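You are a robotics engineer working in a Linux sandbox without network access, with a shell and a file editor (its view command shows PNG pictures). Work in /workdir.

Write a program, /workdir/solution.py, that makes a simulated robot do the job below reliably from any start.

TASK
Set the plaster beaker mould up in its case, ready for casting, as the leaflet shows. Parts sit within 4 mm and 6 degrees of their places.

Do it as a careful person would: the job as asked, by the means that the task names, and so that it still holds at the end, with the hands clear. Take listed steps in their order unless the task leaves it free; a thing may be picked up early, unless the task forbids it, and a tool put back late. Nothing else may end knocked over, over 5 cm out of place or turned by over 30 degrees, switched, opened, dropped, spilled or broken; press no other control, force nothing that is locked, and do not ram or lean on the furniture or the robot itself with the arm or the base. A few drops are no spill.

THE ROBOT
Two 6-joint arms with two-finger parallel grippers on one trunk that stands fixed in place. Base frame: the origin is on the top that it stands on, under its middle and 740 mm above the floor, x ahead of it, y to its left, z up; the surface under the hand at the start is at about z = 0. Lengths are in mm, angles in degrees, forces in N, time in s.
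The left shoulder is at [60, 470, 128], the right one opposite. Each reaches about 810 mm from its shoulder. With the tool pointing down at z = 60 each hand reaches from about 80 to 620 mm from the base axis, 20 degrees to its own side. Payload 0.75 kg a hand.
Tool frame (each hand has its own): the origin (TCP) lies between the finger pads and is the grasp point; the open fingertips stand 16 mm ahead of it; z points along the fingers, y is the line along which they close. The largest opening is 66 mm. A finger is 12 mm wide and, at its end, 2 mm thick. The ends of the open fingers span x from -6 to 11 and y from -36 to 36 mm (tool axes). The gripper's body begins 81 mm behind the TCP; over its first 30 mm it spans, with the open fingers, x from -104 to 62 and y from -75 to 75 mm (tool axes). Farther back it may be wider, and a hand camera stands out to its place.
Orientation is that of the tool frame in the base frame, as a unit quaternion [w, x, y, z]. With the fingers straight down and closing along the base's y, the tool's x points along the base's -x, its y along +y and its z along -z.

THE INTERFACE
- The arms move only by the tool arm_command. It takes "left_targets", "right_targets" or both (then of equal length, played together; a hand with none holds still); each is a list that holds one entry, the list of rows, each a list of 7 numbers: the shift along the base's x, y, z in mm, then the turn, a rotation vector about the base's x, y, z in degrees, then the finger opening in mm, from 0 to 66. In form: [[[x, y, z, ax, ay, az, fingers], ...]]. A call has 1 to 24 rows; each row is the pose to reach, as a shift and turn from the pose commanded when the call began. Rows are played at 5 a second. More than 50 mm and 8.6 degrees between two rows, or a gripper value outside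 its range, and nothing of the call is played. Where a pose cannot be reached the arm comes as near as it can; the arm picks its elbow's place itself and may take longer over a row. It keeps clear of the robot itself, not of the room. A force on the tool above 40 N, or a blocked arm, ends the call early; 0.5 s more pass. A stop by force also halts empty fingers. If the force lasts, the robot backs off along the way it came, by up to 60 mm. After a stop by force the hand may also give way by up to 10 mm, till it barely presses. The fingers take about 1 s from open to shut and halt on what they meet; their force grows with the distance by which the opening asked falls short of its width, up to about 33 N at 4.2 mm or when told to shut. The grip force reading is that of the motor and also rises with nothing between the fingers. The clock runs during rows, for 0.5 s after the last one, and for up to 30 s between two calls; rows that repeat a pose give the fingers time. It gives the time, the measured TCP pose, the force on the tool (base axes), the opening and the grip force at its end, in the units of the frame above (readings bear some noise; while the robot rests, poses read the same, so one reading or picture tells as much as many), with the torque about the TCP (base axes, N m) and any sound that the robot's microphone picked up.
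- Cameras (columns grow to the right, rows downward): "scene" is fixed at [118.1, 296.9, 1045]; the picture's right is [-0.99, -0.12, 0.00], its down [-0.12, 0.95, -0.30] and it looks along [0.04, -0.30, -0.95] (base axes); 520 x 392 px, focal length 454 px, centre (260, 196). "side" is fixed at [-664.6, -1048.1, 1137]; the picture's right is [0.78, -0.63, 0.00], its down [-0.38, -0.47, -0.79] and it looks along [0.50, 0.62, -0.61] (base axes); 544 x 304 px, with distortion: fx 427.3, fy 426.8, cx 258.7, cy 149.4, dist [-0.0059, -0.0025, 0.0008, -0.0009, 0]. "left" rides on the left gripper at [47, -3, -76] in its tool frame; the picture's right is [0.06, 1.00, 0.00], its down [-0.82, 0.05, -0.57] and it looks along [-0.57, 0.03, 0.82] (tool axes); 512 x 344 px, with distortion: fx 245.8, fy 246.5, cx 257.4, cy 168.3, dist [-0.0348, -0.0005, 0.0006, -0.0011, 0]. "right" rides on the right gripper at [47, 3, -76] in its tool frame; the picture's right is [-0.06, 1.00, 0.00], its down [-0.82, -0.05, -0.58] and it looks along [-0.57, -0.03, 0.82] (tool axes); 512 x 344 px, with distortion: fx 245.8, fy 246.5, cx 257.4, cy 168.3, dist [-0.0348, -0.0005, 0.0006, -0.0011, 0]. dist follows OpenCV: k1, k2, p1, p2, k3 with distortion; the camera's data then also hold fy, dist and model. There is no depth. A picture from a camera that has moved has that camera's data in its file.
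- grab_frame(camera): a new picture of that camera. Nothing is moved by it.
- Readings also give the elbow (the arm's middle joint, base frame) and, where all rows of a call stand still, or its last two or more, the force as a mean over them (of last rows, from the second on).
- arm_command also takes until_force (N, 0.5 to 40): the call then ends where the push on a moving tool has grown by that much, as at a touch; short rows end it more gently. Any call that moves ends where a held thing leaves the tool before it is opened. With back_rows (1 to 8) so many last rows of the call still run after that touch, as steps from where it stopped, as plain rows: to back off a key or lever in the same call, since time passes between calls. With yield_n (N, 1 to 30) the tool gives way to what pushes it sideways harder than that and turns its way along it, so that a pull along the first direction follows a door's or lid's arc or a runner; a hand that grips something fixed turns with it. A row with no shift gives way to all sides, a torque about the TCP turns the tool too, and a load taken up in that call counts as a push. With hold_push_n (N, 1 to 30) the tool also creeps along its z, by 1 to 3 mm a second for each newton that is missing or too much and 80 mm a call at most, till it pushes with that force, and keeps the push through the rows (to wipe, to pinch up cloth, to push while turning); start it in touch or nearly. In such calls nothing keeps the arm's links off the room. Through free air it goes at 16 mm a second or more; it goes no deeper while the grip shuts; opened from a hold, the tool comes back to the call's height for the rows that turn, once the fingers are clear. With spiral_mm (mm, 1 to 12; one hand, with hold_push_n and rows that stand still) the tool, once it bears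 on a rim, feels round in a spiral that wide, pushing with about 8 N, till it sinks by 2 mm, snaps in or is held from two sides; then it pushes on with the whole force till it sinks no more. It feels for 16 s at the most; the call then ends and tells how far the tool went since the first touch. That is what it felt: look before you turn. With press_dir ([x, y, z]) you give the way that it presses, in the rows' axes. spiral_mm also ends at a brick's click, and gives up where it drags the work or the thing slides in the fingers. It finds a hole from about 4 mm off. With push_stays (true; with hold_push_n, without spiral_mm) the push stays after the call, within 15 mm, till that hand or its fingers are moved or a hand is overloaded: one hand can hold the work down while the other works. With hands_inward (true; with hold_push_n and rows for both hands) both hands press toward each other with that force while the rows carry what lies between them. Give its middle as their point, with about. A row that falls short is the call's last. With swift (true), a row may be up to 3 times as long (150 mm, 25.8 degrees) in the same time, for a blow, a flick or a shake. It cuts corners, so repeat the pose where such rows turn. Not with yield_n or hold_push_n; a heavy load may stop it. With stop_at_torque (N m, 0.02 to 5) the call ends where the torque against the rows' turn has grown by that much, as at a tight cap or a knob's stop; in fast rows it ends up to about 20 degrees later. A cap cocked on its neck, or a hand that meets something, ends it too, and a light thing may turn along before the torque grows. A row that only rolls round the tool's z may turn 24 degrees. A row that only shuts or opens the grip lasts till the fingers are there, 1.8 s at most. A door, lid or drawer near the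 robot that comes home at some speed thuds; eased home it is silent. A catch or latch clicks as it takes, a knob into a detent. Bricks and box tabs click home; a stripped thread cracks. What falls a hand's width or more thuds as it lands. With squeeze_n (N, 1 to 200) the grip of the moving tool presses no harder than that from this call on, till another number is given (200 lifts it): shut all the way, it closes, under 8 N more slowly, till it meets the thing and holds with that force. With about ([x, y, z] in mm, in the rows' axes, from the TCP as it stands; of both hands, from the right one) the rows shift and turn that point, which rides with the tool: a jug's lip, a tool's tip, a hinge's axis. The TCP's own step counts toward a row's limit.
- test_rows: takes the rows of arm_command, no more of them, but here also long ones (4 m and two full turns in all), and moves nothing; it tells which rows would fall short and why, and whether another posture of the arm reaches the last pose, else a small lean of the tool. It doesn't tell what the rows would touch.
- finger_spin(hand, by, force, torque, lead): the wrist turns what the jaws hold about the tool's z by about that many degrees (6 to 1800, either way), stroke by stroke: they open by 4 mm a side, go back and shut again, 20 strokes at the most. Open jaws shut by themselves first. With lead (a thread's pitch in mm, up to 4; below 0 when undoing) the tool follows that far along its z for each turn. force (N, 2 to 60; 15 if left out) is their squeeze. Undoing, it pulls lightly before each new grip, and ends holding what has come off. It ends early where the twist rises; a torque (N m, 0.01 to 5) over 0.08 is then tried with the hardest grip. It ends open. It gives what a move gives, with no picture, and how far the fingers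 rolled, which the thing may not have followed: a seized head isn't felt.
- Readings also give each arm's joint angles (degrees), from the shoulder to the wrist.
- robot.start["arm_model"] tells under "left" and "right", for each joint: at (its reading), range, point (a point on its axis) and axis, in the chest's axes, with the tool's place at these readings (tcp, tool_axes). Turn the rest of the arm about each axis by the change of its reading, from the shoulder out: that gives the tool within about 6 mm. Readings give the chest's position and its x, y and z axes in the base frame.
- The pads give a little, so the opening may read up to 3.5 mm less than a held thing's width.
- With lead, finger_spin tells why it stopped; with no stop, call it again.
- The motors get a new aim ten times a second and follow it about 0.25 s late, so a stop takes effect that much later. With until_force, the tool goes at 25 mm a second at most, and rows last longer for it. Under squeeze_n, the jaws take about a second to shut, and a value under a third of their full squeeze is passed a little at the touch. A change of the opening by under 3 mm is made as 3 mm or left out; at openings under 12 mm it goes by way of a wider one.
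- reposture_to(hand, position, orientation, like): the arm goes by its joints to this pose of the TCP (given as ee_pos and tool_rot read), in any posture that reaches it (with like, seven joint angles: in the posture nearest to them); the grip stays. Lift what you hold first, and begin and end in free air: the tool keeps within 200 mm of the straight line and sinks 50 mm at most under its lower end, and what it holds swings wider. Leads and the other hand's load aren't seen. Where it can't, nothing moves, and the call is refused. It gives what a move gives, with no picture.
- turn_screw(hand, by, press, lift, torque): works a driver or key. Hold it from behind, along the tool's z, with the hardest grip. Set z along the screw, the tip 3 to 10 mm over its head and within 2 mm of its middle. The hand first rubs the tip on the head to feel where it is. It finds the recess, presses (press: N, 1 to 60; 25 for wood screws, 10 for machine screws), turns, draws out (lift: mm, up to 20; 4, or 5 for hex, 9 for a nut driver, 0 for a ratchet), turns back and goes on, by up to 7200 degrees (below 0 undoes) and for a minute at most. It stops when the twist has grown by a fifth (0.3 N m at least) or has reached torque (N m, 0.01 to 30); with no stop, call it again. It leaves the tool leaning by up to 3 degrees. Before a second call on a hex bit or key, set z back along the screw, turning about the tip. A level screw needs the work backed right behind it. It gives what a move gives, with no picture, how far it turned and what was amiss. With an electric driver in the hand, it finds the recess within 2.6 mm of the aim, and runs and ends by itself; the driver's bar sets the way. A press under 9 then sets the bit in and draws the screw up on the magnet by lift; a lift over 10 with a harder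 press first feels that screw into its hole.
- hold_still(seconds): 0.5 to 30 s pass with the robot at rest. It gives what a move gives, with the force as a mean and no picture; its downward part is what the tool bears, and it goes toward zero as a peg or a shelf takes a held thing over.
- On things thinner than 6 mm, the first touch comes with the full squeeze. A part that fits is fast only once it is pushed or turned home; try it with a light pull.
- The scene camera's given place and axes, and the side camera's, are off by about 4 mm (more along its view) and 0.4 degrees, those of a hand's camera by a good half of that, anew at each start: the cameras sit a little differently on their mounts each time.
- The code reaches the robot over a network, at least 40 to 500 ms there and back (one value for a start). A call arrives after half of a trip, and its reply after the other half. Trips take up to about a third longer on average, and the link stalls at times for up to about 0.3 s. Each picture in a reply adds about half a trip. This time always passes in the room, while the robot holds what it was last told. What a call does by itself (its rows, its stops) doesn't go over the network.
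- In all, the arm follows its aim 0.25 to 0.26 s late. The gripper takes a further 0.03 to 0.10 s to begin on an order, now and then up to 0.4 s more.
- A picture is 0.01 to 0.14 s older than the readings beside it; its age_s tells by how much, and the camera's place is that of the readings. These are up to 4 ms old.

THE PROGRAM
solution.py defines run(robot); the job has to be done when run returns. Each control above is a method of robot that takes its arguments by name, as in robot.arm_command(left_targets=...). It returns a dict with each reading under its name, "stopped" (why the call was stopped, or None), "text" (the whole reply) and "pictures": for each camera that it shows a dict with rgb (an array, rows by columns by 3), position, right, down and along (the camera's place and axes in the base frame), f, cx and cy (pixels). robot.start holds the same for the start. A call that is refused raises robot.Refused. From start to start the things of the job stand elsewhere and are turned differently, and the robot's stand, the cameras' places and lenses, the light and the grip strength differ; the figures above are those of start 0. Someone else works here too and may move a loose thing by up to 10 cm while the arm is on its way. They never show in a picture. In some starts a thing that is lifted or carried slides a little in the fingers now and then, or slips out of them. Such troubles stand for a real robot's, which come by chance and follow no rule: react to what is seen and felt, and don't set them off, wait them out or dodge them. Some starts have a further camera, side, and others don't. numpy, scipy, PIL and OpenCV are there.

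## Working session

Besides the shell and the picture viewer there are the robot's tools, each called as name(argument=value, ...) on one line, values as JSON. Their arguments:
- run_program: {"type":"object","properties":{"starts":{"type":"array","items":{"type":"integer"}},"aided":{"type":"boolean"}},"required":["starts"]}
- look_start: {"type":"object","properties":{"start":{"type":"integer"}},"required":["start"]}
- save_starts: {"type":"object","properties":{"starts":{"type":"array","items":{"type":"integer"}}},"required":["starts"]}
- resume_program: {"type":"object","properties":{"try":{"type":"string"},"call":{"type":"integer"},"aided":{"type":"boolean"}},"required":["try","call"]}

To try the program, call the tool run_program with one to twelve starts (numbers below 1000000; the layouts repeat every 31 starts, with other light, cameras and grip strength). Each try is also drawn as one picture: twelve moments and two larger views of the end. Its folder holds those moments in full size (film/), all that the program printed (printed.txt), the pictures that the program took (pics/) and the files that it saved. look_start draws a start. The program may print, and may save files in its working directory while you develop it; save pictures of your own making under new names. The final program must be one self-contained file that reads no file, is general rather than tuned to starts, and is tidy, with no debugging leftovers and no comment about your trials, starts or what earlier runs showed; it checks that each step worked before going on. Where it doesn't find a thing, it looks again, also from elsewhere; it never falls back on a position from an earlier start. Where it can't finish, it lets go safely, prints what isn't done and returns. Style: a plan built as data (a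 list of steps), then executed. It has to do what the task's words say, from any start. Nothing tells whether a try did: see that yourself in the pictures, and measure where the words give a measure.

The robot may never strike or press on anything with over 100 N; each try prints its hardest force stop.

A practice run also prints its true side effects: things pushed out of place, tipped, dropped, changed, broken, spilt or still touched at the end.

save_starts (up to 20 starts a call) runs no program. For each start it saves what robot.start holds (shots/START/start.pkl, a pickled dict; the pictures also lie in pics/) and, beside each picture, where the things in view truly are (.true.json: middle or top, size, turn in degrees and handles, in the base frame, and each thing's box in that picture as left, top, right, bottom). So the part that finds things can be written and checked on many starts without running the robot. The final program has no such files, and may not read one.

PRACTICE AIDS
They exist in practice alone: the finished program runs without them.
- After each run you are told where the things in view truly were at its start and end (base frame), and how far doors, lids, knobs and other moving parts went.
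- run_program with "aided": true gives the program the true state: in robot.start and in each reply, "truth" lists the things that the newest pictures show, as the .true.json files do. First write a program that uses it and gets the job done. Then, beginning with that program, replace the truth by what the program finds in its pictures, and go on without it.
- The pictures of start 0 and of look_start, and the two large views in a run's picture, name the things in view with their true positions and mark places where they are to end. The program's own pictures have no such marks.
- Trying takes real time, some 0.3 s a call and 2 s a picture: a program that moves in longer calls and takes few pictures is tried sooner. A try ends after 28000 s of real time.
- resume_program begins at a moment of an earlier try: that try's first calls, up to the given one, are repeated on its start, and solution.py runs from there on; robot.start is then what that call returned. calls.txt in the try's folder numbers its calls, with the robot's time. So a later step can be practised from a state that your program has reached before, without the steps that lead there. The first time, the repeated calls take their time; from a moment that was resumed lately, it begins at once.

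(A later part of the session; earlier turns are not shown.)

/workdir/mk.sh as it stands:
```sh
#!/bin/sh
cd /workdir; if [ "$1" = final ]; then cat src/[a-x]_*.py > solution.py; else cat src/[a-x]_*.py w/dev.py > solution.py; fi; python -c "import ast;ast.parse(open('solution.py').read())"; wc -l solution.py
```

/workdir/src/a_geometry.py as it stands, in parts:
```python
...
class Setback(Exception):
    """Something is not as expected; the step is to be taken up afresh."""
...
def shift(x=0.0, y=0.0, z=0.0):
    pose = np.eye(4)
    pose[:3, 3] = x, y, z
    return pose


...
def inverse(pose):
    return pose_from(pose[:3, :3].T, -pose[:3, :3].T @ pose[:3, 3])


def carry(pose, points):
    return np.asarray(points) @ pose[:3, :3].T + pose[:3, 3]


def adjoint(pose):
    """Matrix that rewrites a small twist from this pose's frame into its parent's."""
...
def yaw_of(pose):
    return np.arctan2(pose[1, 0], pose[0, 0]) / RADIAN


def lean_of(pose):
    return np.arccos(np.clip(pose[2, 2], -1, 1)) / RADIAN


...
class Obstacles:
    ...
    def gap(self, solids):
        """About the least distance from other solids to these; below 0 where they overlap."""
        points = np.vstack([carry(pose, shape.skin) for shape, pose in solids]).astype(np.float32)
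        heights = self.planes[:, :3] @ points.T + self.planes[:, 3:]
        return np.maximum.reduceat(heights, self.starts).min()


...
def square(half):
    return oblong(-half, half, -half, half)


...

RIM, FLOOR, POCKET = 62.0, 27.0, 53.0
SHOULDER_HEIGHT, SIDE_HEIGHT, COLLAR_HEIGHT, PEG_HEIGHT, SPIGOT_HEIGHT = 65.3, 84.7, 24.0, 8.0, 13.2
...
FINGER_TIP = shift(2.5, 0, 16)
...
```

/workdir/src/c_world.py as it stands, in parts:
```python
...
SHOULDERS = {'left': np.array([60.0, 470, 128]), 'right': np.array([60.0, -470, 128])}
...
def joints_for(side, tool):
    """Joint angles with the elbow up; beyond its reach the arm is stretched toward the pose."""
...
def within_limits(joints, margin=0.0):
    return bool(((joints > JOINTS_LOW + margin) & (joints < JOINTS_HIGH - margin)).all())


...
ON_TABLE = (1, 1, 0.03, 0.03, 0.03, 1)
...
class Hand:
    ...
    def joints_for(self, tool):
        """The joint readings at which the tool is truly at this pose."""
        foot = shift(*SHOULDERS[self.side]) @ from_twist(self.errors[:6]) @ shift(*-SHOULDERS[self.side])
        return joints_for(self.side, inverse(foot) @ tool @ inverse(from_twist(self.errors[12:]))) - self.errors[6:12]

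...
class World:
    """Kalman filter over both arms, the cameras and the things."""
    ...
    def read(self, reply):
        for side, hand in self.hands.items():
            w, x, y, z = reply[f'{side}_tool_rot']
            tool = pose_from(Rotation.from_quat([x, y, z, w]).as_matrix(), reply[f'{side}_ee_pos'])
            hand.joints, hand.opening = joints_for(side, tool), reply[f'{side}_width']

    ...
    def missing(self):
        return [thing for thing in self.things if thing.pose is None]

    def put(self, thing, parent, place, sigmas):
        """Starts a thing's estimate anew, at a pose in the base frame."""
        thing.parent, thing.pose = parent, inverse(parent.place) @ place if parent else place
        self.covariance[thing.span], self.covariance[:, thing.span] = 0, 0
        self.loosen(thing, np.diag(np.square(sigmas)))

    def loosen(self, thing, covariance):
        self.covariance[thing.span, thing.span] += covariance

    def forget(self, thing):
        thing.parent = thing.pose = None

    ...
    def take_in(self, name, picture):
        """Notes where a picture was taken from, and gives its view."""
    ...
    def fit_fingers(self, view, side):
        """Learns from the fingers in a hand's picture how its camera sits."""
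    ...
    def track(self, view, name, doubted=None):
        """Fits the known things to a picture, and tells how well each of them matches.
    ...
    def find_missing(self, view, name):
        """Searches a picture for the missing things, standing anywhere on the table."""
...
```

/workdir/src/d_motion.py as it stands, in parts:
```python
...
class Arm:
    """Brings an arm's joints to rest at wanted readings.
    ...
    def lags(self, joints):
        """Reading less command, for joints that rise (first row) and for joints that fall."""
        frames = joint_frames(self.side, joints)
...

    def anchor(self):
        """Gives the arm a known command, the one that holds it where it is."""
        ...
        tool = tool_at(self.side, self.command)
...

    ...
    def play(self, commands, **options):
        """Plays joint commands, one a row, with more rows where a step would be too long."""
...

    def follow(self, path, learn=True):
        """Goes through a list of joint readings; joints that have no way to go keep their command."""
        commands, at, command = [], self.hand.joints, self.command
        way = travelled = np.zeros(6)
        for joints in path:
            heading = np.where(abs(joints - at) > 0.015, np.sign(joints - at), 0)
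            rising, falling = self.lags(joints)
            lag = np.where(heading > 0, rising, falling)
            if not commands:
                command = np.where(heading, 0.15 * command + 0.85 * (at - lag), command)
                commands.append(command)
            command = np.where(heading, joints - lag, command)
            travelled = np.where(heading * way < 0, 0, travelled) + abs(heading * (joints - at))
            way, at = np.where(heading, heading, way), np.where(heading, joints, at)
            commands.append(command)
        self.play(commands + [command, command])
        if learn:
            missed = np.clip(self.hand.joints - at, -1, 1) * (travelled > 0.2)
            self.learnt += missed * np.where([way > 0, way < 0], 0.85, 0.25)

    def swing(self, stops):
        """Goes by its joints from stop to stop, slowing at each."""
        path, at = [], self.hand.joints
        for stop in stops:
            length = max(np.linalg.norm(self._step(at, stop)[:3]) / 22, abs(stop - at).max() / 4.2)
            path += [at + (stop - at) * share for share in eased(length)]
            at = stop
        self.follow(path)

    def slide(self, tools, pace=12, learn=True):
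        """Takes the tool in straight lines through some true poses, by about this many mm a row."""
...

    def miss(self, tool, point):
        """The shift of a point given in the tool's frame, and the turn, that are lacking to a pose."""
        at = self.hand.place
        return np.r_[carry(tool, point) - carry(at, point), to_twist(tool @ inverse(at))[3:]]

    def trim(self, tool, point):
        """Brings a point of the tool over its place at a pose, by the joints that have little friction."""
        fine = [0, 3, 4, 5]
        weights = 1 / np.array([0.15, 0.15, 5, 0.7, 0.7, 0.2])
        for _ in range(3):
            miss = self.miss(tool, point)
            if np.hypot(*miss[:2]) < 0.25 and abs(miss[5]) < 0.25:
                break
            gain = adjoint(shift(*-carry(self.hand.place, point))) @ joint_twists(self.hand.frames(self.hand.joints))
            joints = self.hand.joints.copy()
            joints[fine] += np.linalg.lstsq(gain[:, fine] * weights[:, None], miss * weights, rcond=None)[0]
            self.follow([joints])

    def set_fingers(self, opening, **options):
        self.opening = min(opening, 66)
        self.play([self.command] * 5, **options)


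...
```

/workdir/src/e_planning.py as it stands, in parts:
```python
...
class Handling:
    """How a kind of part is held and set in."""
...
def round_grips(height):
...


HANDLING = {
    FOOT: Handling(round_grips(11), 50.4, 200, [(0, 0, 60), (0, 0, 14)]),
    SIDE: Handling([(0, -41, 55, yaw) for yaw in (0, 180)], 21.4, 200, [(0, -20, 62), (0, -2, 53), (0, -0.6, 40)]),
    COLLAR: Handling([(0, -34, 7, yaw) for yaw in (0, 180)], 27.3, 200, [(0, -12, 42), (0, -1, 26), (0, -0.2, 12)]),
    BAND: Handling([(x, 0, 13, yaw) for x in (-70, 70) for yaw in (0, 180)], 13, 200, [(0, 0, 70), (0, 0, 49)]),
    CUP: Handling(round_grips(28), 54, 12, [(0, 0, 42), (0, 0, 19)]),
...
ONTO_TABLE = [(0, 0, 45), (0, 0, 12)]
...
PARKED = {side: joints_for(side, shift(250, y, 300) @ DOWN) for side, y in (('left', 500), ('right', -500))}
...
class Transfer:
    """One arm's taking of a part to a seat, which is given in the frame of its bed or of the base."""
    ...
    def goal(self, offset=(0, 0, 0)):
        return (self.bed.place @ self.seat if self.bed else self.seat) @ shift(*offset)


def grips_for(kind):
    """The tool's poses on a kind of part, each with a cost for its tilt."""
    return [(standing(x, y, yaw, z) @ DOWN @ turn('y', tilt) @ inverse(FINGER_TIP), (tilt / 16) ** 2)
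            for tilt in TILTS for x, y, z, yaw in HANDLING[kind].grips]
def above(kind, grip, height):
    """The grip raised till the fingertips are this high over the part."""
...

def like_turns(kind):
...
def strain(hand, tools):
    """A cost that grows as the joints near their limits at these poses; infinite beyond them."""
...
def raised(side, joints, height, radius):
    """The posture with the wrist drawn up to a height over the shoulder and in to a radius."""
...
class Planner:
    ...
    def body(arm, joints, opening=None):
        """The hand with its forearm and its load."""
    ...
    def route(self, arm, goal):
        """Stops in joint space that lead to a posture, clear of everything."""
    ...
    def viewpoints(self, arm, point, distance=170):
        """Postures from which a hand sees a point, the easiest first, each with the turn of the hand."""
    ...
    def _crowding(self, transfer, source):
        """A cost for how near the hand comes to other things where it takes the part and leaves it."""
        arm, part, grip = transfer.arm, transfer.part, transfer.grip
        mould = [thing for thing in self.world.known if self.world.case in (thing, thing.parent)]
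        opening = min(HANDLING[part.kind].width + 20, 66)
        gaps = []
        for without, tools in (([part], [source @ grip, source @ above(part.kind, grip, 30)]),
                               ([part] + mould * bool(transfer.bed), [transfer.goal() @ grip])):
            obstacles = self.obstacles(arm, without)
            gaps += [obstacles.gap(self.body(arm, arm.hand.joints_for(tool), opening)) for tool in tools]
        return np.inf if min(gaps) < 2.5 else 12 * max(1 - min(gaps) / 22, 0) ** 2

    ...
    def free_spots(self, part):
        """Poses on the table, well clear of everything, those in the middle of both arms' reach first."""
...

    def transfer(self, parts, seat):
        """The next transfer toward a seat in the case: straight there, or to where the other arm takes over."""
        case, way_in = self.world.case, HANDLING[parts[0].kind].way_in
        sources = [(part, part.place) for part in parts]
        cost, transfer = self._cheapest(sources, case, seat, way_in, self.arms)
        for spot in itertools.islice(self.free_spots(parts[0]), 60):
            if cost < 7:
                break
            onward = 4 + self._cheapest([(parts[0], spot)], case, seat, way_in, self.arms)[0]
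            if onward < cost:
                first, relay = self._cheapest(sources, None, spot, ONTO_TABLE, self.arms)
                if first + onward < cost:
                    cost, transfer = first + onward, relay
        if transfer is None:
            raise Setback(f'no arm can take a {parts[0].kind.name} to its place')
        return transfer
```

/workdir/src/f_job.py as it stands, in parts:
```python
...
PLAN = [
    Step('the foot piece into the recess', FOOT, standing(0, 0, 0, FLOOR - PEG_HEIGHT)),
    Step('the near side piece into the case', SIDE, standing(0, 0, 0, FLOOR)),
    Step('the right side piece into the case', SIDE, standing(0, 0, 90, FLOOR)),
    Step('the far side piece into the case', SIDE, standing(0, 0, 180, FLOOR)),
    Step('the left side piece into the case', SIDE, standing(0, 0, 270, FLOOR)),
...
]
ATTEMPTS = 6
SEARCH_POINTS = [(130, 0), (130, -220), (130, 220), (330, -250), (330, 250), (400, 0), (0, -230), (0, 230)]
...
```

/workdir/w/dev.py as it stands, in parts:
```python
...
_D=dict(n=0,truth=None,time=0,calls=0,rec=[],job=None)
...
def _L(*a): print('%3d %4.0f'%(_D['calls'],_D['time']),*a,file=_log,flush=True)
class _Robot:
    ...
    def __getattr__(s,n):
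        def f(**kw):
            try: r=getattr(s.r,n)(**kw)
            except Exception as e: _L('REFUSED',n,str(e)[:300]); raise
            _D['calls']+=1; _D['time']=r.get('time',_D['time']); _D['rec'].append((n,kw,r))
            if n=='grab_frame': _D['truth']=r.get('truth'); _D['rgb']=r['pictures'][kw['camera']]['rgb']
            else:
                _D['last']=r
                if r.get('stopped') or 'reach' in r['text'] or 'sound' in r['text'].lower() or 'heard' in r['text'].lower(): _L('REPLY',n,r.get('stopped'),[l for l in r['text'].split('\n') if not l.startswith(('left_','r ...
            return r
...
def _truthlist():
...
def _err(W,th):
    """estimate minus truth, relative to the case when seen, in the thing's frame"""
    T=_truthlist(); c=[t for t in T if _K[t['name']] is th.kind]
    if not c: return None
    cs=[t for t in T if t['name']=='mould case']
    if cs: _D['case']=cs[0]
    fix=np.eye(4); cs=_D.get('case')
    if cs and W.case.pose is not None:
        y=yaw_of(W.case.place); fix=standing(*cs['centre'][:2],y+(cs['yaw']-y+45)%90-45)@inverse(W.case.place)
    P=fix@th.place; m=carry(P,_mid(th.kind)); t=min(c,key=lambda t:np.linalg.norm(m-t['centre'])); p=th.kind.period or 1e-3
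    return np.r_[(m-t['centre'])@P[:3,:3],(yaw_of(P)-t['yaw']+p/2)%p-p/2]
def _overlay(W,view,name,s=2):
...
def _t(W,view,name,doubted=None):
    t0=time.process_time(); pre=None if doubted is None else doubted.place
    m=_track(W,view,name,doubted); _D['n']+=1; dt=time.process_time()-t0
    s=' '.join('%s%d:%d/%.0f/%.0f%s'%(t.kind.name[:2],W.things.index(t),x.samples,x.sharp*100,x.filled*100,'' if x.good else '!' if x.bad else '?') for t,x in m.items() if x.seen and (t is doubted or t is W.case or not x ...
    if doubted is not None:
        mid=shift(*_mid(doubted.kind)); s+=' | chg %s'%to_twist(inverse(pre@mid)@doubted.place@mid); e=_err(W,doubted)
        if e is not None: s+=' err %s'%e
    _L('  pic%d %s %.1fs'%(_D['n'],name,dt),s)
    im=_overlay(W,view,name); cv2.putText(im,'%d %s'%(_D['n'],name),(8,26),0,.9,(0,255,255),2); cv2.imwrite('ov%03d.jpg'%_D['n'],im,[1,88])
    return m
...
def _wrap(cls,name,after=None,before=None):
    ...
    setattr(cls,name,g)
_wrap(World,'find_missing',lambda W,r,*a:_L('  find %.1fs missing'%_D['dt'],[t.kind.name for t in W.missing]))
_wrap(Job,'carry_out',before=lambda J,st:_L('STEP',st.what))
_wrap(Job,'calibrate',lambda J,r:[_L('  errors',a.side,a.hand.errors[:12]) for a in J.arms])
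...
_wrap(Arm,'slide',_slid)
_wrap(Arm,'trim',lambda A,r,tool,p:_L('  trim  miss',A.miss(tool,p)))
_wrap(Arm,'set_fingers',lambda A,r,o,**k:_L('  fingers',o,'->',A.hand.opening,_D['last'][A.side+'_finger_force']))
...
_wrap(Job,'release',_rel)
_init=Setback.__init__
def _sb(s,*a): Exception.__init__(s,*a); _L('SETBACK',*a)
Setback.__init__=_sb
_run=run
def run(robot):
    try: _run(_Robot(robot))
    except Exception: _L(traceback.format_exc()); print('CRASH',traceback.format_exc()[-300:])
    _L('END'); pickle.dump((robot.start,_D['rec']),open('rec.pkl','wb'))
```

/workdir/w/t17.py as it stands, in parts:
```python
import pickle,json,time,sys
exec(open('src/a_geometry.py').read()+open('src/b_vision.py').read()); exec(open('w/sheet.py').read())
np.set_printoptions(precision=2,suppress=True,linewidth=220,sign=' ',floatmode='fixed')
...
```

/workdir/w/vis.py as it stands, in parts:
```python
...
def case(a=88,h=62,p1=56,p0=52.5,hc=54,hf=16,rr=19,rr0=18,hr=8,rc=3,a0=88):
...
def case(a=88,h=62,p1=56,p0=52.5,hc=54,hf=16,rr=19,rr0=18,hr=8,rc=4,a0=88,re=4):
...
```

```bash
cd /workdir && python - <<'E'
s=open('src/a_geometry.py').read()
s=s.replace("RIM, FLOOR, POCKET = 62.0, 27.0, 53.0","RIM, FLOOR, POCKET = 62.0, 28.0, 53.0")
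open('src/a_geometry.py','w').write(s)

s=open('src/d_motion.py').read()
old=s[s.index("    def follow(self"):s.index("    def swing(self")]
new='''    def follow(self, path, learn=True):
        """Goes through a list of joint readings, and then rests every joint in the middle of its friction."""
        commands, at, command = [], self.hand.joints, self.command
        way = travelled = np.zeros(6)
        for joints in path:
            heading = np.where(abs(joints - at) > 0.015, np.sign(joints - at), 0)
            rising, falling = self.lags(joints)
            lag = np.where(heading > 0, rising, falling)
            if not commands:
                command = np.where(heading, 0.25 * command + 0.75 * (at - lag), command)
                commands.append(command)
            command = np.where(heading, joints - lag, command)
            travelled = np.where(heading * way < 0, 0, travelled) + abs(heading * (joints - at))
            way, at = np.where(heading, heading, way), np.where(heading, joints, at)
            commands.append(command)
        self.play(commands + [command, command, np.where(way, at - self.lags(at).mean(0), command)])
        if learn:
            missed = np.clip(self.hand.joints - at, -1, 1) * (travelled > 0.4)
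            self.learnt += missed * np.where([way > 0, way < 0], 0.5, 0.25)

'''
s=s.replace(old,new)
s=s.replace('''    def miss(self, tool, point):''','''    def lift(self, height):
        """Raises the tool by this much, or as far as the arm reaches."""
        for rise in np.arange(height, 0, -8):
            if within_limits(self.hand.joints_for(shift(z=rise) @ self.hand.place), 3):
                return self.slide([shift(z=rise) @ self.hand.place])

    def miss(self, tool, point):''')
s=s.replace('''        for _ in range(3):
            miss = self.miss(tool, point)
            if np.hypot(*miss[:2]) < 0.25 and abs(miss[5]) < 0.25:''','''        for _ in range(4):
            miss = self.miss(tool, point)
            if np.hypot(*miss[:2]) < near and abs(miss[5]) < near:''').replace("def trim(self, tool, point):","def trim(self, tool, point, near):")
s=s.replace('''            self.follow([joints])''','''            self.follow([joints], learn=False)''')
s=s.replace("self.play([self.command] * 5, **options)","self.play([self.command] * 7, **options)")
open('src/d_motion.py','w').write(s)

s=open('src/e_planning.py').read()
s=s.replace('''        return (self.bed.place @ self.seat if self.bed else self.seat) @ shift(*offset)
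''','''        return (self.bed.place @ self.seat if self.bed else self.seat) @ shift(*offset)

    def tool(self, offset=(0, 0, 0)):
        """Where the tool must be to hold the part, as it now sits in the fingers, at a shift from its seat."""
        return self.goal(offset) @ inverse(self.part.pose)
''')
s=s.replace("SIDE: Handling([(0, -41, 55, yaw) for yaw in (0, 180)], 21.4,","SIDE: Handling([(0, -41, 55, yaw) for yaw in (0, 180)], 22.5,")
s=s.replace("Handling(round_grips(11), 50.4,","Handling(round_grips(11), 49,")
s=s.replace('''    def transfer(self, parts, seat):''','''    def way_down(self, arm):
        """A transfer of an arm's load to a free spot on the table."""
        part, grip, obstacles = arm.load, inverse(arm.load.pose), self.obstacles(arm)
        for spot in self.free_spots(part):
            for like in like_turns(part.kind)[::2]:
                tools = [spot @ like @ shift(z=height) @ grip for height in (0, 60)]
                if strain(arm.hand, tools) < 3 and obstacles.gap(self.body(arm, arm.hand.joints_for(tools[0]))) > 15:
                    return Transfer(arm, part, grip, None, spot @ like, ONTO_TABLE)
        raise Setback(f'there is no room to set the {part.kind.name} down')

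    def transfer(self, parts, seat):''')
s=s.replace('''        for without, tools in (([part], [source @ grip''','''        for without, tools in (([part] + mould * bool(part.parent), [source @ grip''')
open('src/e_planning.py','w').write(s)

s=open('src/f_job.py').read()
s=s[:s.index("ATTEMPTS = 6")]+'''SETBACKS_A_STEP = 8
NUDGES = [(0, 0, 0)] * 3 + [(0.9, 0, 0), (-0.9, 0, 0), (0, -0.9, 0), (0, 0.9, 0)]
SEARCH_POINTS = [(130, 0), (130, -220), (130, 220), (330, -250), (330, 250), (400, 0), (0, -230), (0, 230)]


def astray(part, seat):
    """How far, in mm and in degrees, a part in the case is from a seat."""
    middle = (part.kind.shape.low + part.kind.shape.high) / 2
    error, period = inverse(seat) @ part.pose, part.kind.period or 1e-3
    twisted = (yaw_of(error) + period / 2) % period - period / 2
    return np.linalg.norm(carry(error, middle) - middle), np.hypot(lean_of(error), twisted)


class Job:
    def __init__(self, robot):
        self.robot, self.world = robot, World(robot.start)
        self.arms = [Arm(robot, self.world, side) for side in SHOULDERS]
        self.planner = Planner(self.world, self.arms)
        self.seated = {}
        self.started = self.calibrated = False

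    # ---- seeing

    def snap(self, name):
        return self.world.take_in(name, self.robot.grab_frame(camera=name)['pictures'][name])

    def inspect(self, name):
        """Takes a picture, drops from the world what is no longer there, and looks for what is missing."""
        world, view = self.world, self.snap(name)
        for thing, match in world.track(view, name).items():
            if match.bad and (name == 'scene' or match.samples > 80) and not thing.parent and thing is not world.case:
                world.forget(thing)
        if world.missing:
            world.find_missing(view, name)
            world.track(view, name)

    def survey(self):
        """Finds everything: from above, and what is hidden there with the hands' cameras."""
        self.inspect('scene')
        for x, y in SEARCH_POINTS:
            if not self.world.missing:
                break
            arm = self.arms[0 if y > 0 else 1]
            for _, _, joints in self.planner.viewpoints(arm, (x, y, 30), 200)[:1]:
                self.travel(arm, joints)
                self.inspect(arm.side)
                self.travel(arm, PARKED[arm.side])
        if self.world.missing:
            raise Setback('not found: ' + ', '.join(thing.kind.name for thing in self.world.missing))

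    def calibrate(self):
        """Each hand looks at the case from several sides, which shows the errors of its arm."""
        for arm in self.arms:
            used = []
            for _, yaw, joints in self.planner.viewpoints(arm, carry(self.world.case.place, (0, 0, RIM))):
                if len(used) < 4 and all(abs((yaw - other + 180) % 360 - 180) >= 60 for other, _ in used):
                    used.append((yaw, joints))
            for _, joints in sorted(used, key=lambda view: view[1][5]):
                self.travel(arm, joints)
                self.inspect(arm.side)
            self.travel(arm, PARKED[arm.side])
        self.calibrated = True

    def check_free(self, arm, part):
        """Looks whether a part that no hand holds is where it is thought to be."""
        view = self.snap(arm.side)
        for scale in (1, 4):
            self.world.loosen(part, np.diag(np.square([1, 1, 1, 1, 1, 1] if part.parent else ON_TABLE)) * scale ** 2)
            if self.world.track(view, arm.side, part)[part].good:
                return
        self.world.forget(part)
        raise Setback(f'the {part.kind.name} is not where it was')

    @staticmethod
    def gripping(arm):
        return abs(arm.hand.opening - HANDLING[arm.load.kind].width) < 7

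    def check_held(self, arm, strict=True):
        """Looks how the load sits in the fingers now."""
        world, part = self.world, arm.load
        if not self.gripping(arm):
            raise Setback(f'the {part.kind.name} is not in the fingers')
        view, lever = self.snap(arm.side), adjoint(inverse(part.pose) @ FINGER_TIP)
        for scale in (1, 4):
            world.loosen(part, lever @ np.diag(np.square([1, 0.3, 1, 0.7, 2, 0.7])) @ lever.T * scale ** 2)
            if world.track(view, arm.side, part)[part].good:
                return
        if strict:
            raise Setback(f'the {part.kind.name} sits oddly in the fingers')

    # ---- moving

    def travel(self, arm, joints):
        arm.swing(self.planner.route(arm, joints))

    def pick(self, transfer):
        arm, part, grip = transfer.arm, transfer.part, transfer.grip
        handling, tip = HANDLING[part.kind], FINGER_TIP[:3, 3]
        arm.opening = min(handling.width + 20, 66)
        self.travel(arm, arm.hand.joints_for(part.place @ above(part.kind, grip, 30)))
        self.check_free(arm, part)
        arm.slide([part.place @ above(part.kind, grip, 8)])
        self.check_free(arm, part)
        arm.trim(part.place @ above(part.kind, grip, 8), tip, 1.5)
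        for _ in range(3):
            arm.slide([part.place @ grip], pace=8, learn=False)
            short = abs(arm.miss(part.place @ grip, tip)[2])
            if not 2 < short < 7:
                break
        if short > 4:
            raise Setback(f'the fingers do not get round the {part.kind.name}')
        arm.trim(part.place @ grip, tip, 0.8)
        arm.set_fingers(0, squeeze_n=handling.squeeze)
        lift = handling.way_in[-1][2] + 10 if part.parent else 25
        self.world.put(part, arm.hand, part.place, np.zeros(6))
        arm.load = part
        arm.lift(lift)
        self.check_held(arm)

    def sink(self, transfer, lead):
        """Lowers the load into its seat; tells whether it got there or stopped on something."""
        arm, first = transfer.arm, transfer.way_in[-1][2] - 13
        if first > 2:
            arm.slide([shift(z=arm.miss(transfer.tool((0, 0, first)), lead)[2]) @ arm.hand.place], pace=5, learn=False)
            if arm.miss(transfer.tool((0, 0, first)), lead)[2] < -4.5:
                return False
        for depth in (2, 5):
            down = shift(z=arm.miss(transfer.tool((0, 0, -depth)), lead)[2]) @ arm.hand.place
            arm.slide([transfer.tool((0, 0, -depth)) if first > 2 else down], pace=5, learn=False)
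            self.check_held(arm, strict=bool(transfer.bed))
            height = -arm.miss(transfer.tool(), lead)[2]
            if not 1.5 < height < 4.5:
                break
        return height < 2.5

    def place(self, transfer):
        arm, part, way_in = transfer.arm, transfer.part, transfer.way_in
        self.travel(arm, arm.hand.joints_for(transfer.tool(way_in[0])))
        self.check_held(arm, strict=bool(transfer.bed))
        for nudge in NUDGES:
            entry = np.add(way_in[-1], nudge)
            arm.slide([transfer.tool(offset) for offset in [*way_in[1:-1], entry]])
            self.check_held(arm, strict=bool(transfer.bed))
            lead = carry(part.pose, part.kind.base.mean(0) * (1, 1, 0))
            miss = arm.miss(transfer.tool(entry), lead)
            if np.hypot(*miss[:2]) < 4 and miss[2] < 5 and np.linalg.norm(miss[3:]) < 2:
                arm.trim(transfer.tool(entry), lead, 0.5 if transfer.bed else 3)
                if self.sink(transfer, lead) or not transfer.bed:
                    return self.release(transfer)
            arm.lift(arm.miss(transfer.tool(way_in[-2]), lead)[2] + 4)
        raise Setback(f'the {part.kind.name} does not go into its place')

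    def release(self, transfer):
        arm, part, world = transfer.arm, transfer.part, self.world
        arm.set_fingers(arm.hand.opening + 12)
        arm.load = None
        world.put(part, transfer.bed, transfer.goal(), np.zeros(6))
        for thing in world.known:
            if transfer.bed and transfer.bed in (thing, thing.parent):
                world.loosen(thing, np.diag(np.square([0.4, 0.4, 0.05, 0.05, 0.05, 0.2])))
        arm.lift(part.place[2, 3] + part.kind.shape.high[2] + 30 - (arm.hand.place @ FINGER_TIP)[2, 3])
        self.check_free(arm, part)

    def withdraw(self):
        """Leaves both hands empty and parked, whatever they were at."""
        for arm in self.arms:
            if arm.load and not self.gripping(arm):
                arm.set_fingers(max(arm.hand.opening, HANDLING[arm.load.kind].width) + 12)
                self.world.forget(arm.load)
                arm.load = None
            if abs(arm.hand.joints - PARKED[arm.side]).max() > 5:
                arm.lift(min(190 - arm.hand.place[2, 3], 64))
                if arm.load:
                    self.place(self.planner.way_down(arm))
                self.travel(arm, PARKED[arm.side])

    def start(self):
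        """Learns how the hands' cameras sit, and takes the arms out of the view from above."""
        for arm in self.arms:
            self.world.fit_fingers(self.world.take_in(arm.side, self.robot.start['pictures'][arm.side]), arm.side)
            arm.anchor()
            arm.swing([raised(arm.side, arm.hand.joints, 350, 420), PARKED[arm.side]])
        self.started = True

    def attempt(self, step):
        """Brings a part to the step's seat, by way of the table if one arm cannot do it alone."""
        if not self.started:
            self.start()
        if not self.calibrated:
            self.withdraw()
            self.survey()
            self.calibrate()
        for _ in range(3):
            self.withdraw()
            self.survey()
            parts = [thing for thing in self.world.known if thing.kind is step.kind and thing not in self.seated.values()]
            transfer = self.planner.transfer([part for part in parts if part.parent] or parts, step.seat)
            self.pick(transfer)
            self.place(transfer)
            if transfer.bed:
                distance, angle = astray(transfer.part, step.seat)
                if distance < 3.2 and angle < 4:
                    self.seated[step] = transfer.part
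                    return
        raise Setback(f'the {step.kind.name} does not stay in its place')

    def persist(self, action):
        """Tries an action again after each setback; tells whether it came to its end."""
        for _ in range(SETBACKS_A_STEP):
            try:
                action()
                return True
            except (Setback, self.robot.Refused) as trouble:
                print(f'Setback: {trouble}')
        return False


def run(robot):
    job = Job(robot)
    for step in PLAN:
        if not job.persist(lambda: job.attempt(step)):
            break
    job.persist(job.withdraw)
    for step in PLAN:
        print('Done:' if step in job.seated else 'NOT done:', step.what)
'''
open('src/f_job.py','w').write(s)

s=open('w/dev.py').read()
s=s.replace("_wrap(Job,'carry_out',","_wrap(Job,'attempt',").replace("lambda A,r,tool,p:","lambda A,r,tool,p,n:")
s=s.replace("if e is not None: s+=' err %s'%e","if e is not None: s+=' err %s'%e+(' tilt %s'%_D['t']['tilt'] if _D['t']['tilt'] else '')")
s=s.replace("p=th.kind.period or 1e-3\n","p=th.kind.period or 1e-3; _D['t']=t\n")
s=s.replace("[t.kind.name for t in W.missing]))","[t.kind.name for t in W.missing],'leaflet',None if W.leaflet.pose is None else np.r_[W.leaflet.middle[:2],yaw_of(W.leaflet.pose)],[(t['centre'][:2],t['yaw']) for t in _truthlist() if t['name']=='leaflet']))")
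s=s.replace("_init=Setback","_wrap(Job,'sink',lambda J,r,t,lead:_L('  SINK' if r else '  STALL',t.part.kind.name,t.arm.miss(t.tool(),lead)))\n_init=Setback")
s=s.replace("    _L('END');","    _L('END'); print('calls',_D['calls']);")
s=s.replace("_run=run","_out=print\ndef print(*a,**k):\n    if k or a[0]=='CRASH' or str(a[0]).startswith('NOT'): _out(*a,**k)\n_run=run")
s=s.replace("_D['rec'].append((n,kw,r))","_D['rec'].append((n,kw,r)); _D['load']=_D['job'] and [a.load and a.load.kind.name for a in _D['job'].arms]; r['load']=_D['load']")
s=s.replace("_init=Setback","_wrap(Job,'start',before=lambda J:_D.update(job=J))\n_init=Setback")
open('w/dev.py','w').write(s)
E
./mk.sh
```

```text
1597 solution.py
```

run_program(starts=[4,6,8,12], aided=true)

```text
start 4: the program ran to its end; ended at 1152 s after 341 calls; force stops 0; side effects: none; picture: runs/012_start4/film.png
truly, at the start (base frame, mm): foot piece middle [240.0, 115.0, 13.0], turned -9.0 degrees; side piece middle [181.0, 291.0, 46.0], turned 52.0 degrees; side piece middle [101.0, 144.0, 46.0], turned 153.0 degrees; side piece middle [349.0, 188.0, 46.0], turned 47.0 degrees; side piece middle [446.0, 190.0, 46.0], turned 99.0 degrees; collar half middle [316.0, -277.0, 12.0], turned 177.0 degrees; collar half middle [42.0, -261.0, 12.0], turned -17.0 degrees; mould band middle [350.0, -410.0, 16.0], turned -32.0 degrees; filling cup middle [440.0, -3.0, 25.0], turned 64.0 degrees; mould case middle [255.0, -82.0, 31.0], turned -98.0 degrees; leaflet middle [591.0, -93.0, 133.0], turned -96.0 degrees
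truly, at the end (base frame, mm): foot piece middle [255.0, -82.0, 33.0], turned 72.0 degrees; side piece middle [230.0, 219.0, 17.0], turned 47.0 degrees; side piece middle [101.0, 144.0, 46.0], turned 153.0 degrees; side piece middle [349.0, 188.0, 46.0], turned 47.0 degrees; side piece middle [446.0, 190.0, 46.0], turned 99.0 degrees; collar half middle [316.0, -277.0, 12.0], turned 177.0 degrees; collar half middle [42.0, -261.0, 12.0], turned -17.0 degrees; mould band middle [350.0, -410.0, 16.0], turned -32.0 degrees; filling cup middle [440.0, -3.0, 25.0], turned 64.0 degrees
NOT done: the near side piece into the case
NOT done: the right side piece into the case
NOT done: the far side piece into the case
NOT done: the left side piece into the case
NOT done: the near collar half onto the keys
NOT done: the far collar half onto the keys
NOT done: the band onto the shoulders
NOT done: the filling cup into the collar

start 6: the program ran to its end; ended at 13 s after 24 calls; force stops 0; side effects: none; picture: runs/012_start6/film.png
truly, at the start (base frame, mm): foot piece middle [132.0, -36.0, 13.0], turned 116.0 degrees; side piece middle [239.0, 140.0, 46.0], turned -15.0 degrees; side piece middle [374.0, 164.0, 46.0], turned -53.0 degrees; side piece middle [350.0, 51.0, 46.0], turned 135.0 degrees; side piece middle [366.0, 308.0, 46.0], turned -40.0 degrees; collar half middle [90.0, -139.0, 12.0], turned -68.0 degrees; collar half middle [51.0, -253.0, 12.0], turned -148.0 degrees; mould band middle [299.0, -363.0, 16.0], turned 74.0 degrees; filling cup middle [456.0, -318.0, 25.0], turned 122.0 degrees; mould case middle [300.0, -107.0, 31.0], turned -98.0 degrees; leaflet middle [535.0, -49.0, 133.0], turned -104.0 degrees
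truly, at the end (base frame, mm): foot piece middle [132.0, -36.0, 13.0], turned 116.0 degrees; side piece middle [239.0, 140.0, 46.0], turned -15.0 degrees; side piece middle [374.0, 164.0, 46.0], turned -53.0 degrees; side piece middle [350.0, 51.0, 46.0], turned 135.0 degrees; side piece middle [366.0, 308.0, 46.0], turned -40.0 degrees; collar half middle [90.0, -139.0, 12.0], turned -68.0 degrees; collar half middle [51.0, -253.0, 12.0], turned -148.0 degrees; mould band middle [299.0, -363.0, 16.0], turned 74.0 degrees; filling cup middle [456.0, -318.0, 25.0], turned 122.0 degrees; mould case middle [300.0, -107.0, 31.0], turned -98.0 degrees; leaflet middle [535.0, -49.0, 133.0], turned -104.0 degrees
NOT done: the foot piece into the recess
NOT done: the near side piece into the case
NOT done: the right side piece into the case
NOT done: the far side piece into the case
NOT done: the left side piece into the case
NOT done: the near collar half onto the keys
NOT done: the far collar half onto the keys
NOT done: the band onto the shoulders
NOT done: the filling cup into the collar

start 8: the program ran to its end; ended at 851 s after 336 calls; force stops 0; side effects: none; picture: runs/012_start8/film.png
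truly, at the start (base frame, mm): foot piece middle [369.0, 263.0, 13.0], turned 166.0 degrees; side piece middle [211.0, 361.0, 46.0], turned 135.0 degrees; side piece middle [40.0, 141.0, 46.0], turned -19.0 degrees; side piece middle [415.0, 369.0, 46.0], turned -159.0 degrees; side piece middle [442.0, 127.0, 46.0], turned 64.0 degrees; collar half middle [193.0, -139.0, 12.0], turned -69.0 degrees; collar half middle [190.0, -311.0, 12.0], turned -45.0 degrees; mould band middle [372.0, -224.0, 16.0], turned -89.0 degrees; filling cup middle [449.0, -48.0, 25.0], turned 35.0 degrees; mould case middle [295.0, 53.0, 31.0], turned -85.0 degrees; leaflet middle [621.0, 111.0, 133.0], turned -85.0 degrees
truly, at the end (base frame, mm): foot piece middle [296.0, 52.0, 33.0], turned 80.0 degrees; side piece middle [293.0, 88.0, 74.0], turned -175.0 degrees; side piece middle [331.0, 55.0, 74.0], turned 95.0 degrees; side piece middle [261.0, 49.0, 74.0], turned -85.0 degrees; side piece middle [299.0, 17.0, 74.0], turned 5.0 degrees; collar half middle [272.0, 51.0, 125.0], turned -85.0 degrees; collar half middle [320.0, 55.0, 125.0], turned 95.0 degrees; mould band middle [296.0, 53.0, 110.0], turned -85.0 degrees; filling cup middle [297.0, 53.0, 148.0], turned -21.0 degrees

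start 12: the program ran to its end; ended at 1329 s after 508 calls; force stops 0; side effects: none; picture: runs/012_start12/film.png
truly, at the start (base frame, mm): foot piece middle [195.0, 183.0, 13.0], turned -30.0 degrees; side piece middle [370.0, 185.0, 46.0], turned -176.0 degrees; side piece middle [375.0, 87.0, 46.0], turned 90.0 degrees; side piece middle [500.0, 8.0, 46.0], turned 85.0 degrees; side piece middle [524.0, 200.0, 46.0], turned -125.0 degrees; collar half middle [151.0, -178.0, 12.0], turned 140.0 degrees; collar half middle [26.0, -208.0, 12.0], turned 154.0 degrees; mould band middle [381.0, -334.0, 16.0], turned -70.0 degrees; filling cup middle [488.0, -162.0, 25.0], turned 155.0 degrees; mould case middle [333.0, -66.0, 31.0], turned -96.0 degrees; leaflet middle [673.0, -59.0, 133.0], turned -96.0 degrees
truly, at the end (base frame, mm): foot piece middle [334.0, -66.0, 33.0], turned 85.0 degrees; side piece middle [369.0, -70.0, 74.0], turned 84.0 degrees; side piece middle [330.0, -101.0, 74.0], turned -6.0 degrees; side piece middle [337.0, -31.0, 74.0], turned 174.0 degrees; side piece middle [298.0, -62.0, 74.0], turned -95.0 degrees; collar half middle [357.0, -68.0, 125.0], turned 84.0 degrees; collar half middle [309.0, -63.0, 125.0], turned -96.0 degrees; mould band middle [334.0, -65.0, 110.0], turned -96.0 degrees; filling cup middle [334.0, -65.0, 148.0], turned 89.0 degrees
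```

```bash
cd /workdir && head -12 runs/012_start6/log.txt | cut -c1-420; echo; grep -n -A14 "STEP the near side" runs/012_start4/log.txt | head -34 | cut -c1-330; for s in 8 12; do echo; grep -E "STALL|SETBACK|REPLY|REFUSED|transfer|find|RELEASED" runs/012_start$s/log.txt | cut -c1-200; done
```

```text
  0    0 STEP the foot piece into the recess
  1    1 REFUSED arm_command 66.1 is not a number from 0 to 66
  1    1 STEP the foot piece into the recess
  2    2 REFUSED arm_command 66.1 is not a number from 0 to 66
  2    2 STEP the foot piece into the recess
  3    4 REFUSED arm_command 66.1 is not a number from 0 to 66
  3    4 STEP the foot piece into the recess
  4    5 REFUSED arm_command 66.1 is not a number from 0 to 66
  4    5 STEP the foot piece into the recess
  5    6 REFUSED arm_command 66.1 is not a number from 0 to 66
  5    6 STEP the foot piece into the recess
  6    7 REFUSED arm_command 66.1 is not a number from 0 to 66

46: 63  172 STEP the near side piece into the case
47- 64  176   slide miss [-0.2 -0.5  0.2 -0.1 -0.1  0.1] F [  4.6 -12.4   4.5] w 60.8
48- 67  187   pic22 scene 0.1s ca1:201/76/100
49- 67  187  transfer 0.1s left side piece 5 at [ 181.1  296.6   45.4] tilt 8 to case
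50- 70  196   pic23 left 0.3s si5:187/90/80 | chg [ 0.0 -0.2  0.0 -0.0  0.0 -0.2] err [ 1.1  0.5 -0.5  0.3]
51- 71  199   slide miss [-0.3 -0.4  0.5  0.1  0.0 -0.3] F [ 0.0  3.2 -1.7] w 42.5
52- 72  199   pic24 left 0.3s si5:209/90/81 | chg [-0.1 -0.2  0.0 -0.0  0.0 -0.0] err [ 1.1  0.3 -0.5  0.2]
53- 72  199   trim  miss [-0.2 -0.5  0.3  0.1 -0.1 -0.3]
54- 73  203   slide miss [-0.6  0.4 -0.6 -0.2  0.1 -0.2] F [ 0.8 -0.5 -1.5] w 42.5
55- 73  203   trim  miss [-0.6  0.4 -0.6 -0.2  0.1 -0.2]
56- 74  206   fingers 0 -> 22.6 30.2
57- 75  208   slide miss [ 0.6  0.8  0.1 -0.0 -0.2  0.1] F [-0.6  1.8 -4.1] w 22.6
58- 76  208   pic25 left 0.4s si5:253/90/84 | chg [-0.3  1.0  0.3  3.7  0.4  0.4] err [ 0.5  1.6 -0.3 -0.4] tilt 2
59- 77  212 REPLY arm_command stopped in row 7 (left hand): the held thing left the tool; the commanded pose is now the measured one ["left joints allow a turn about the tool's z of: [110.0, -230.0]", 'stopped in row 7 (left hand): the held thing left the tool; the commanded pose is now the measured one']
60- 78  214 SETBACK the left arm was stopped: stopped in row 7 (left hand): the held thing left the tool; the commanded pose is now the measured one
61: 78  214 STEP the near side piece into the case
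62- 79  216   fingers 34.5 -> 35.1 0.1
63- 80  219   slide miss [-0.6 -0.2 -0.3  0.2 -0.1  0.1] F [-0.5 -1.0 -1.1] w 35.1
64- 83  227   pic26 scene 0.1s ca1:201/76/100
65- 83  227   find 3.3s missing ['side piece'] leaflet [582.1 -83.8 -98.5] []
66- 83  227   pic27 scene 0.1s ca1:201/76/100
67- 86  239   pic28 right 0.1s ca1:157/89/99
68- 86  239   find 0.9s missing ['side piece'] leaflet [582.1 -83.8 -98.5] []
69- 86  239   pic29 right 0.1s ca1:157/89/99
70- 91  256   pic30 right 0.1s ca1:95/85/79
71- 91  256   find 1.0s missing ['side piece'] leaflet [582.1 -83.8 -98.5] []
72- 91  256   pic31 right 0.1s ca1:95/84/80
73- 96  272   pic32 left 0.1s 
74- 96  272   find 1.3s missing ['side piece'] leaflet [582.1 -83.8 -98.5] []
75- 96  272   pic33 left 0.1s 
--
92:119  360 STEP the near side piece into the case
93-120  360   pic44 scene 0.1s ca1:201/77/100
94-120  360   find 2.7s missing ['side piece'] leaflet [582.1 -83.8 -98.5] []

  7   17   find 4.4s missing [] leaflet [613.7 108.6 -84.3] []
 26   83   find 3.4s missing ['side piece'] leaflet [613.7 108.6 -84.3] [([621.0, 111.0], -85.0)]
 29   94   find 1.3s missing ['side piece'] leaflet [613.7 108.6 -84.3] [([621.0, 111.0], -85.0)]
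 32  104   find 1.1s missing [] leaflet [613.7 108.6 -84.3] [([621.0, 111.0], -85.0)]
 35  116  transfer 0.6s left foot piece 4 at [ 362.7  242.8   13.0] tilt 0 to case
 56  162  RELEASED off [ 0.3  0.3  0.4  0.4  0.4 -0.0] lean 0.6
 60  173  transfer 0.0s left side piece 5 at [ 413.9  368.7   45.4] tilt 0 to case
 83  229  RELEASED off [ 0.7 -0.0  1.0 -0.3  0.1  0.2] lean 0.4
 87  240  transfer 0.0s left side piece 6 at [ 438.4  126.0   45.4] tilt 0 to case
106  283   STALL side piece [ -1.6   1.2 -29.4   1.4  -0.0   0.2]
116  303   STALL side piece [ -0.4   0.9 -28.9   1.9  -0.8  -0.4]
127  326  RELEASED off [ 0.8 -0.9 -0.1  0.1  0.2  0.1] lean 0.2
131  339  transfer 0.0s left side piece 7 at [  41.8  136.3   45.4] tilt 0 to case
154  393  RELEASED off [ 0.3  0.2  0.3 -0.3  0.1 -0.1] lean 0.3
158  407  transfer 0.0s left side piece 8 at [ 208.6  360.0   45.4] tilt 0 to case
179  453  RELEASED off [-0.6 -0.7  0.2 -0.0 -0.5  0.1] lean 0.5
183  463  transfer 0.0s right collar half 10 at [ 192.8 -140.5   12.0] tilt 16 to case
206  511  RELEASED off [-1.2  0.5 -0.2 -0.0 -0.8  0.2] lean 0.8
210  525  transfer 0.0s right collar half 9 at [ 189.6 -312.3   12.0] tilt 24 to case
226  568 SETBACK the right arm cannot reach that far
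241  610  transfer 0.0s left collar half 9 at [ 146.1    0.1   12.0] tilt 0 to case
265  667  RELEASED off [ 0.2 -1.0  0.0  0.2 -1.0  0.1] lean 1.0
269  681  transfer 0.2s right band 2 at [ 370.6 -225.6   16.0] tilt 0 to case
293  735  RELEASED off [ 0.3 -1.1 -0.6 -0.4  0.2  0.0] lean 0.5
297  749  transfer 0.3s right filling cup 3 at [447.5 -49.0  25.0] tilt 24 to case
320  810   STALL filling cup [-0.5 -2.6 -7.8 -4.9  1.5  1.0]
333  836  RELEASED off [-0.2  1.1 -0.3  0.2 -0.4 -0.1] lean 0.4

  6   15   find 5.9s missing [] leaflet [665.8 -57.3 -92.7] []
 32  106  transfer 0.4s left foot piece 4 at [ 199.0  176.7   13.0] tilt 16 to case
 56  164  RELEASED off [-0.4 -0.4  0.8  0.1  1.2  0.0] lean 1.2
 61  182  transfer 0.1s left side piece 6 at [ 529.0  193.2   45.4] tilt 16 to case
 86  240  RELEASED off [ 0.4  0.4  0.5 -0.5  0.1  0.1] lean 0.5
 90  254  transfer 0.0s right side piece 8 at [ 379.4   81.0   45.4] tilt 24 to case
110  315   STALL side piece [-1.3 -4.7 -4.9 -2.4  0.6  0.7]
117  331   STALL side piece [ -0.4  -3.0 -31.8  -1.6   0.8   0.1]
122  341   STALL side piece [ -1.0  -1.0 -33.1  -0.8   0.4  -0.1]
126  349   STALL side piece [ -0.9  -1.9 -32.7  -1.1  -0.6  -0.2]
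130  358   STALL side piece [ -0.3  -1.2 -33.0  -0.6   0.7  -0.2]
137  371   STALL side piece [ -0.0  -1.0 -32.7  -0.2   0.3  -0.3]
141  380   STALL side piece [ -1.7  -2.1 -33.1  -0.1   1.0  -0.2]
142  382 SETBACK the side piece does not go into its place
160  429  transfer 0.1s right side piece 8 at [ 112.8    2.1   45.4] tilt 0 to case
185  489  RELEASED off [ 0.0 -0.3  1.6 -0.4 -0.0  0.1] lean 0.4
189  499  transfer 0.0s left side piece 5 at [ 367.5  176.0   45.4] tilt 32 to case
198  524 SETBACK the side piece is not in the fingers
203  540   find 4.3s missing [] leaflet [665.8 -57.3 -92.7] []
203  540  transfer 0.0s left side piece 5 at [ 364.5  175.0   45.4] tilt 32 to case
229  617  RELEASED off [-0.4 -0.6  0.4 -0.3 -0.0  0.0] lean 0.3
233  630  transfer 2.3s right side piece 7 at [498.8  -0.5  45.4] tilt 32 to [ 143.8   26.2]
261  714  transfer 0.0s right side piece 7 at [ 170.0    0.8   45.4] tilt 8 to case
284  772   STALL side piece [ -1.1  -0.1 -29.8  -1.6   0.6  -0.5]
293  791   STALL side piece [ -2.7  -2.0 -30.8  -1.2   0.4  -0.2]
301  808   STALL side piece [ -0.0  -0.7 -32.0  -1.3   0.6  -0.6]
311  828   STALL side piece [ -0.5  -1.2 -29.2  -0.1  -0.1  -0.2]
316  839   STALL side piece [ -2.5  -0.2 -31.6  -0.8   0.9  -0.2]
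326  858   STALL side piece [ -2.5  -0.3 -22.1   0.7   7.4   0.0]
330  868 SETBACK the side piece does not go into its place
345  908  transfer 0.0s right side piece 7 at [ 109.3    0.9   45.4] tilt 8 to case
371  972  RELEASED off [ 0.4  0.5  0.7 -0.5 -0.2  0.4] lean 0.5
375  986  transfer 0.1s right collar half 9 at [  24.5 -218.0   12.0] tilt 0 to case
396 1038  RELEASED off [-0.3 -0.4  0.3 -0.2  0.3 -0.1] lean 0.4
400 1049  transfer 0.0s right collar half 10 at [ 148.9 -187.1   12.0] tilt 0 to case
408 1070 REPLY arm_command stopped in row 8 (right hand): the held thing left the tool; the commanded pose is now the measured one ["right joints allow a turn about the tool's z of: [240.0, -110.0]", 
409 1071 SETBACK the right arm was stopped: stopped in row 8 (right hand): the held thing left the tool; the commanded pose is now the measured one
414 1086   find 5.5s missing [] leaflet [665.8 -57.3 -92.7] []
414 1086  transfer 0.0s right collar half 10 at [ 150.3 -186.7   12.0] tilt 0 to case
423 1115 REPLY arm_command stopped in row 7 (right hand): the held thing left the tool; the commanded pose is now the measured one ["right joints allow a turn about the tool's z of: [240.0, -110.0]", 
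424 1116 SETBACK the right arm was stopped: stopped in row 7 (right hand): the held thing left the tool; the commanded pose is now the measured one
429 1131   find 5.4s missing [] leaflet [665.8 -57.3 -92.7] []
429 1131  transfer 0.0s right collar half 10 at [ 151.9 -186.8   12.0] tilt 0 to case
453 1192  RELEASED off [ 0.2  0.1 -0.2 -0.3 -0.4 -0.0] lean 0.5
457 1203  transfer 0.1s right band 2 at [ 380.0 -342.5   16.0] tilt 0 to case
479 1253  RELEASED off [ 1.0 -0.3  0.3  0.1 -0.1  0.2] lean 0.1
482 1262  transfer 0.5s right filling cup 3 at [ 485.5 -169.6   25.0] tilt 0 to case
506 1318  RELEASED off [ 0.5  1.0 -0.9 -0.1 -0.4 -0.0] lean 0.4
```

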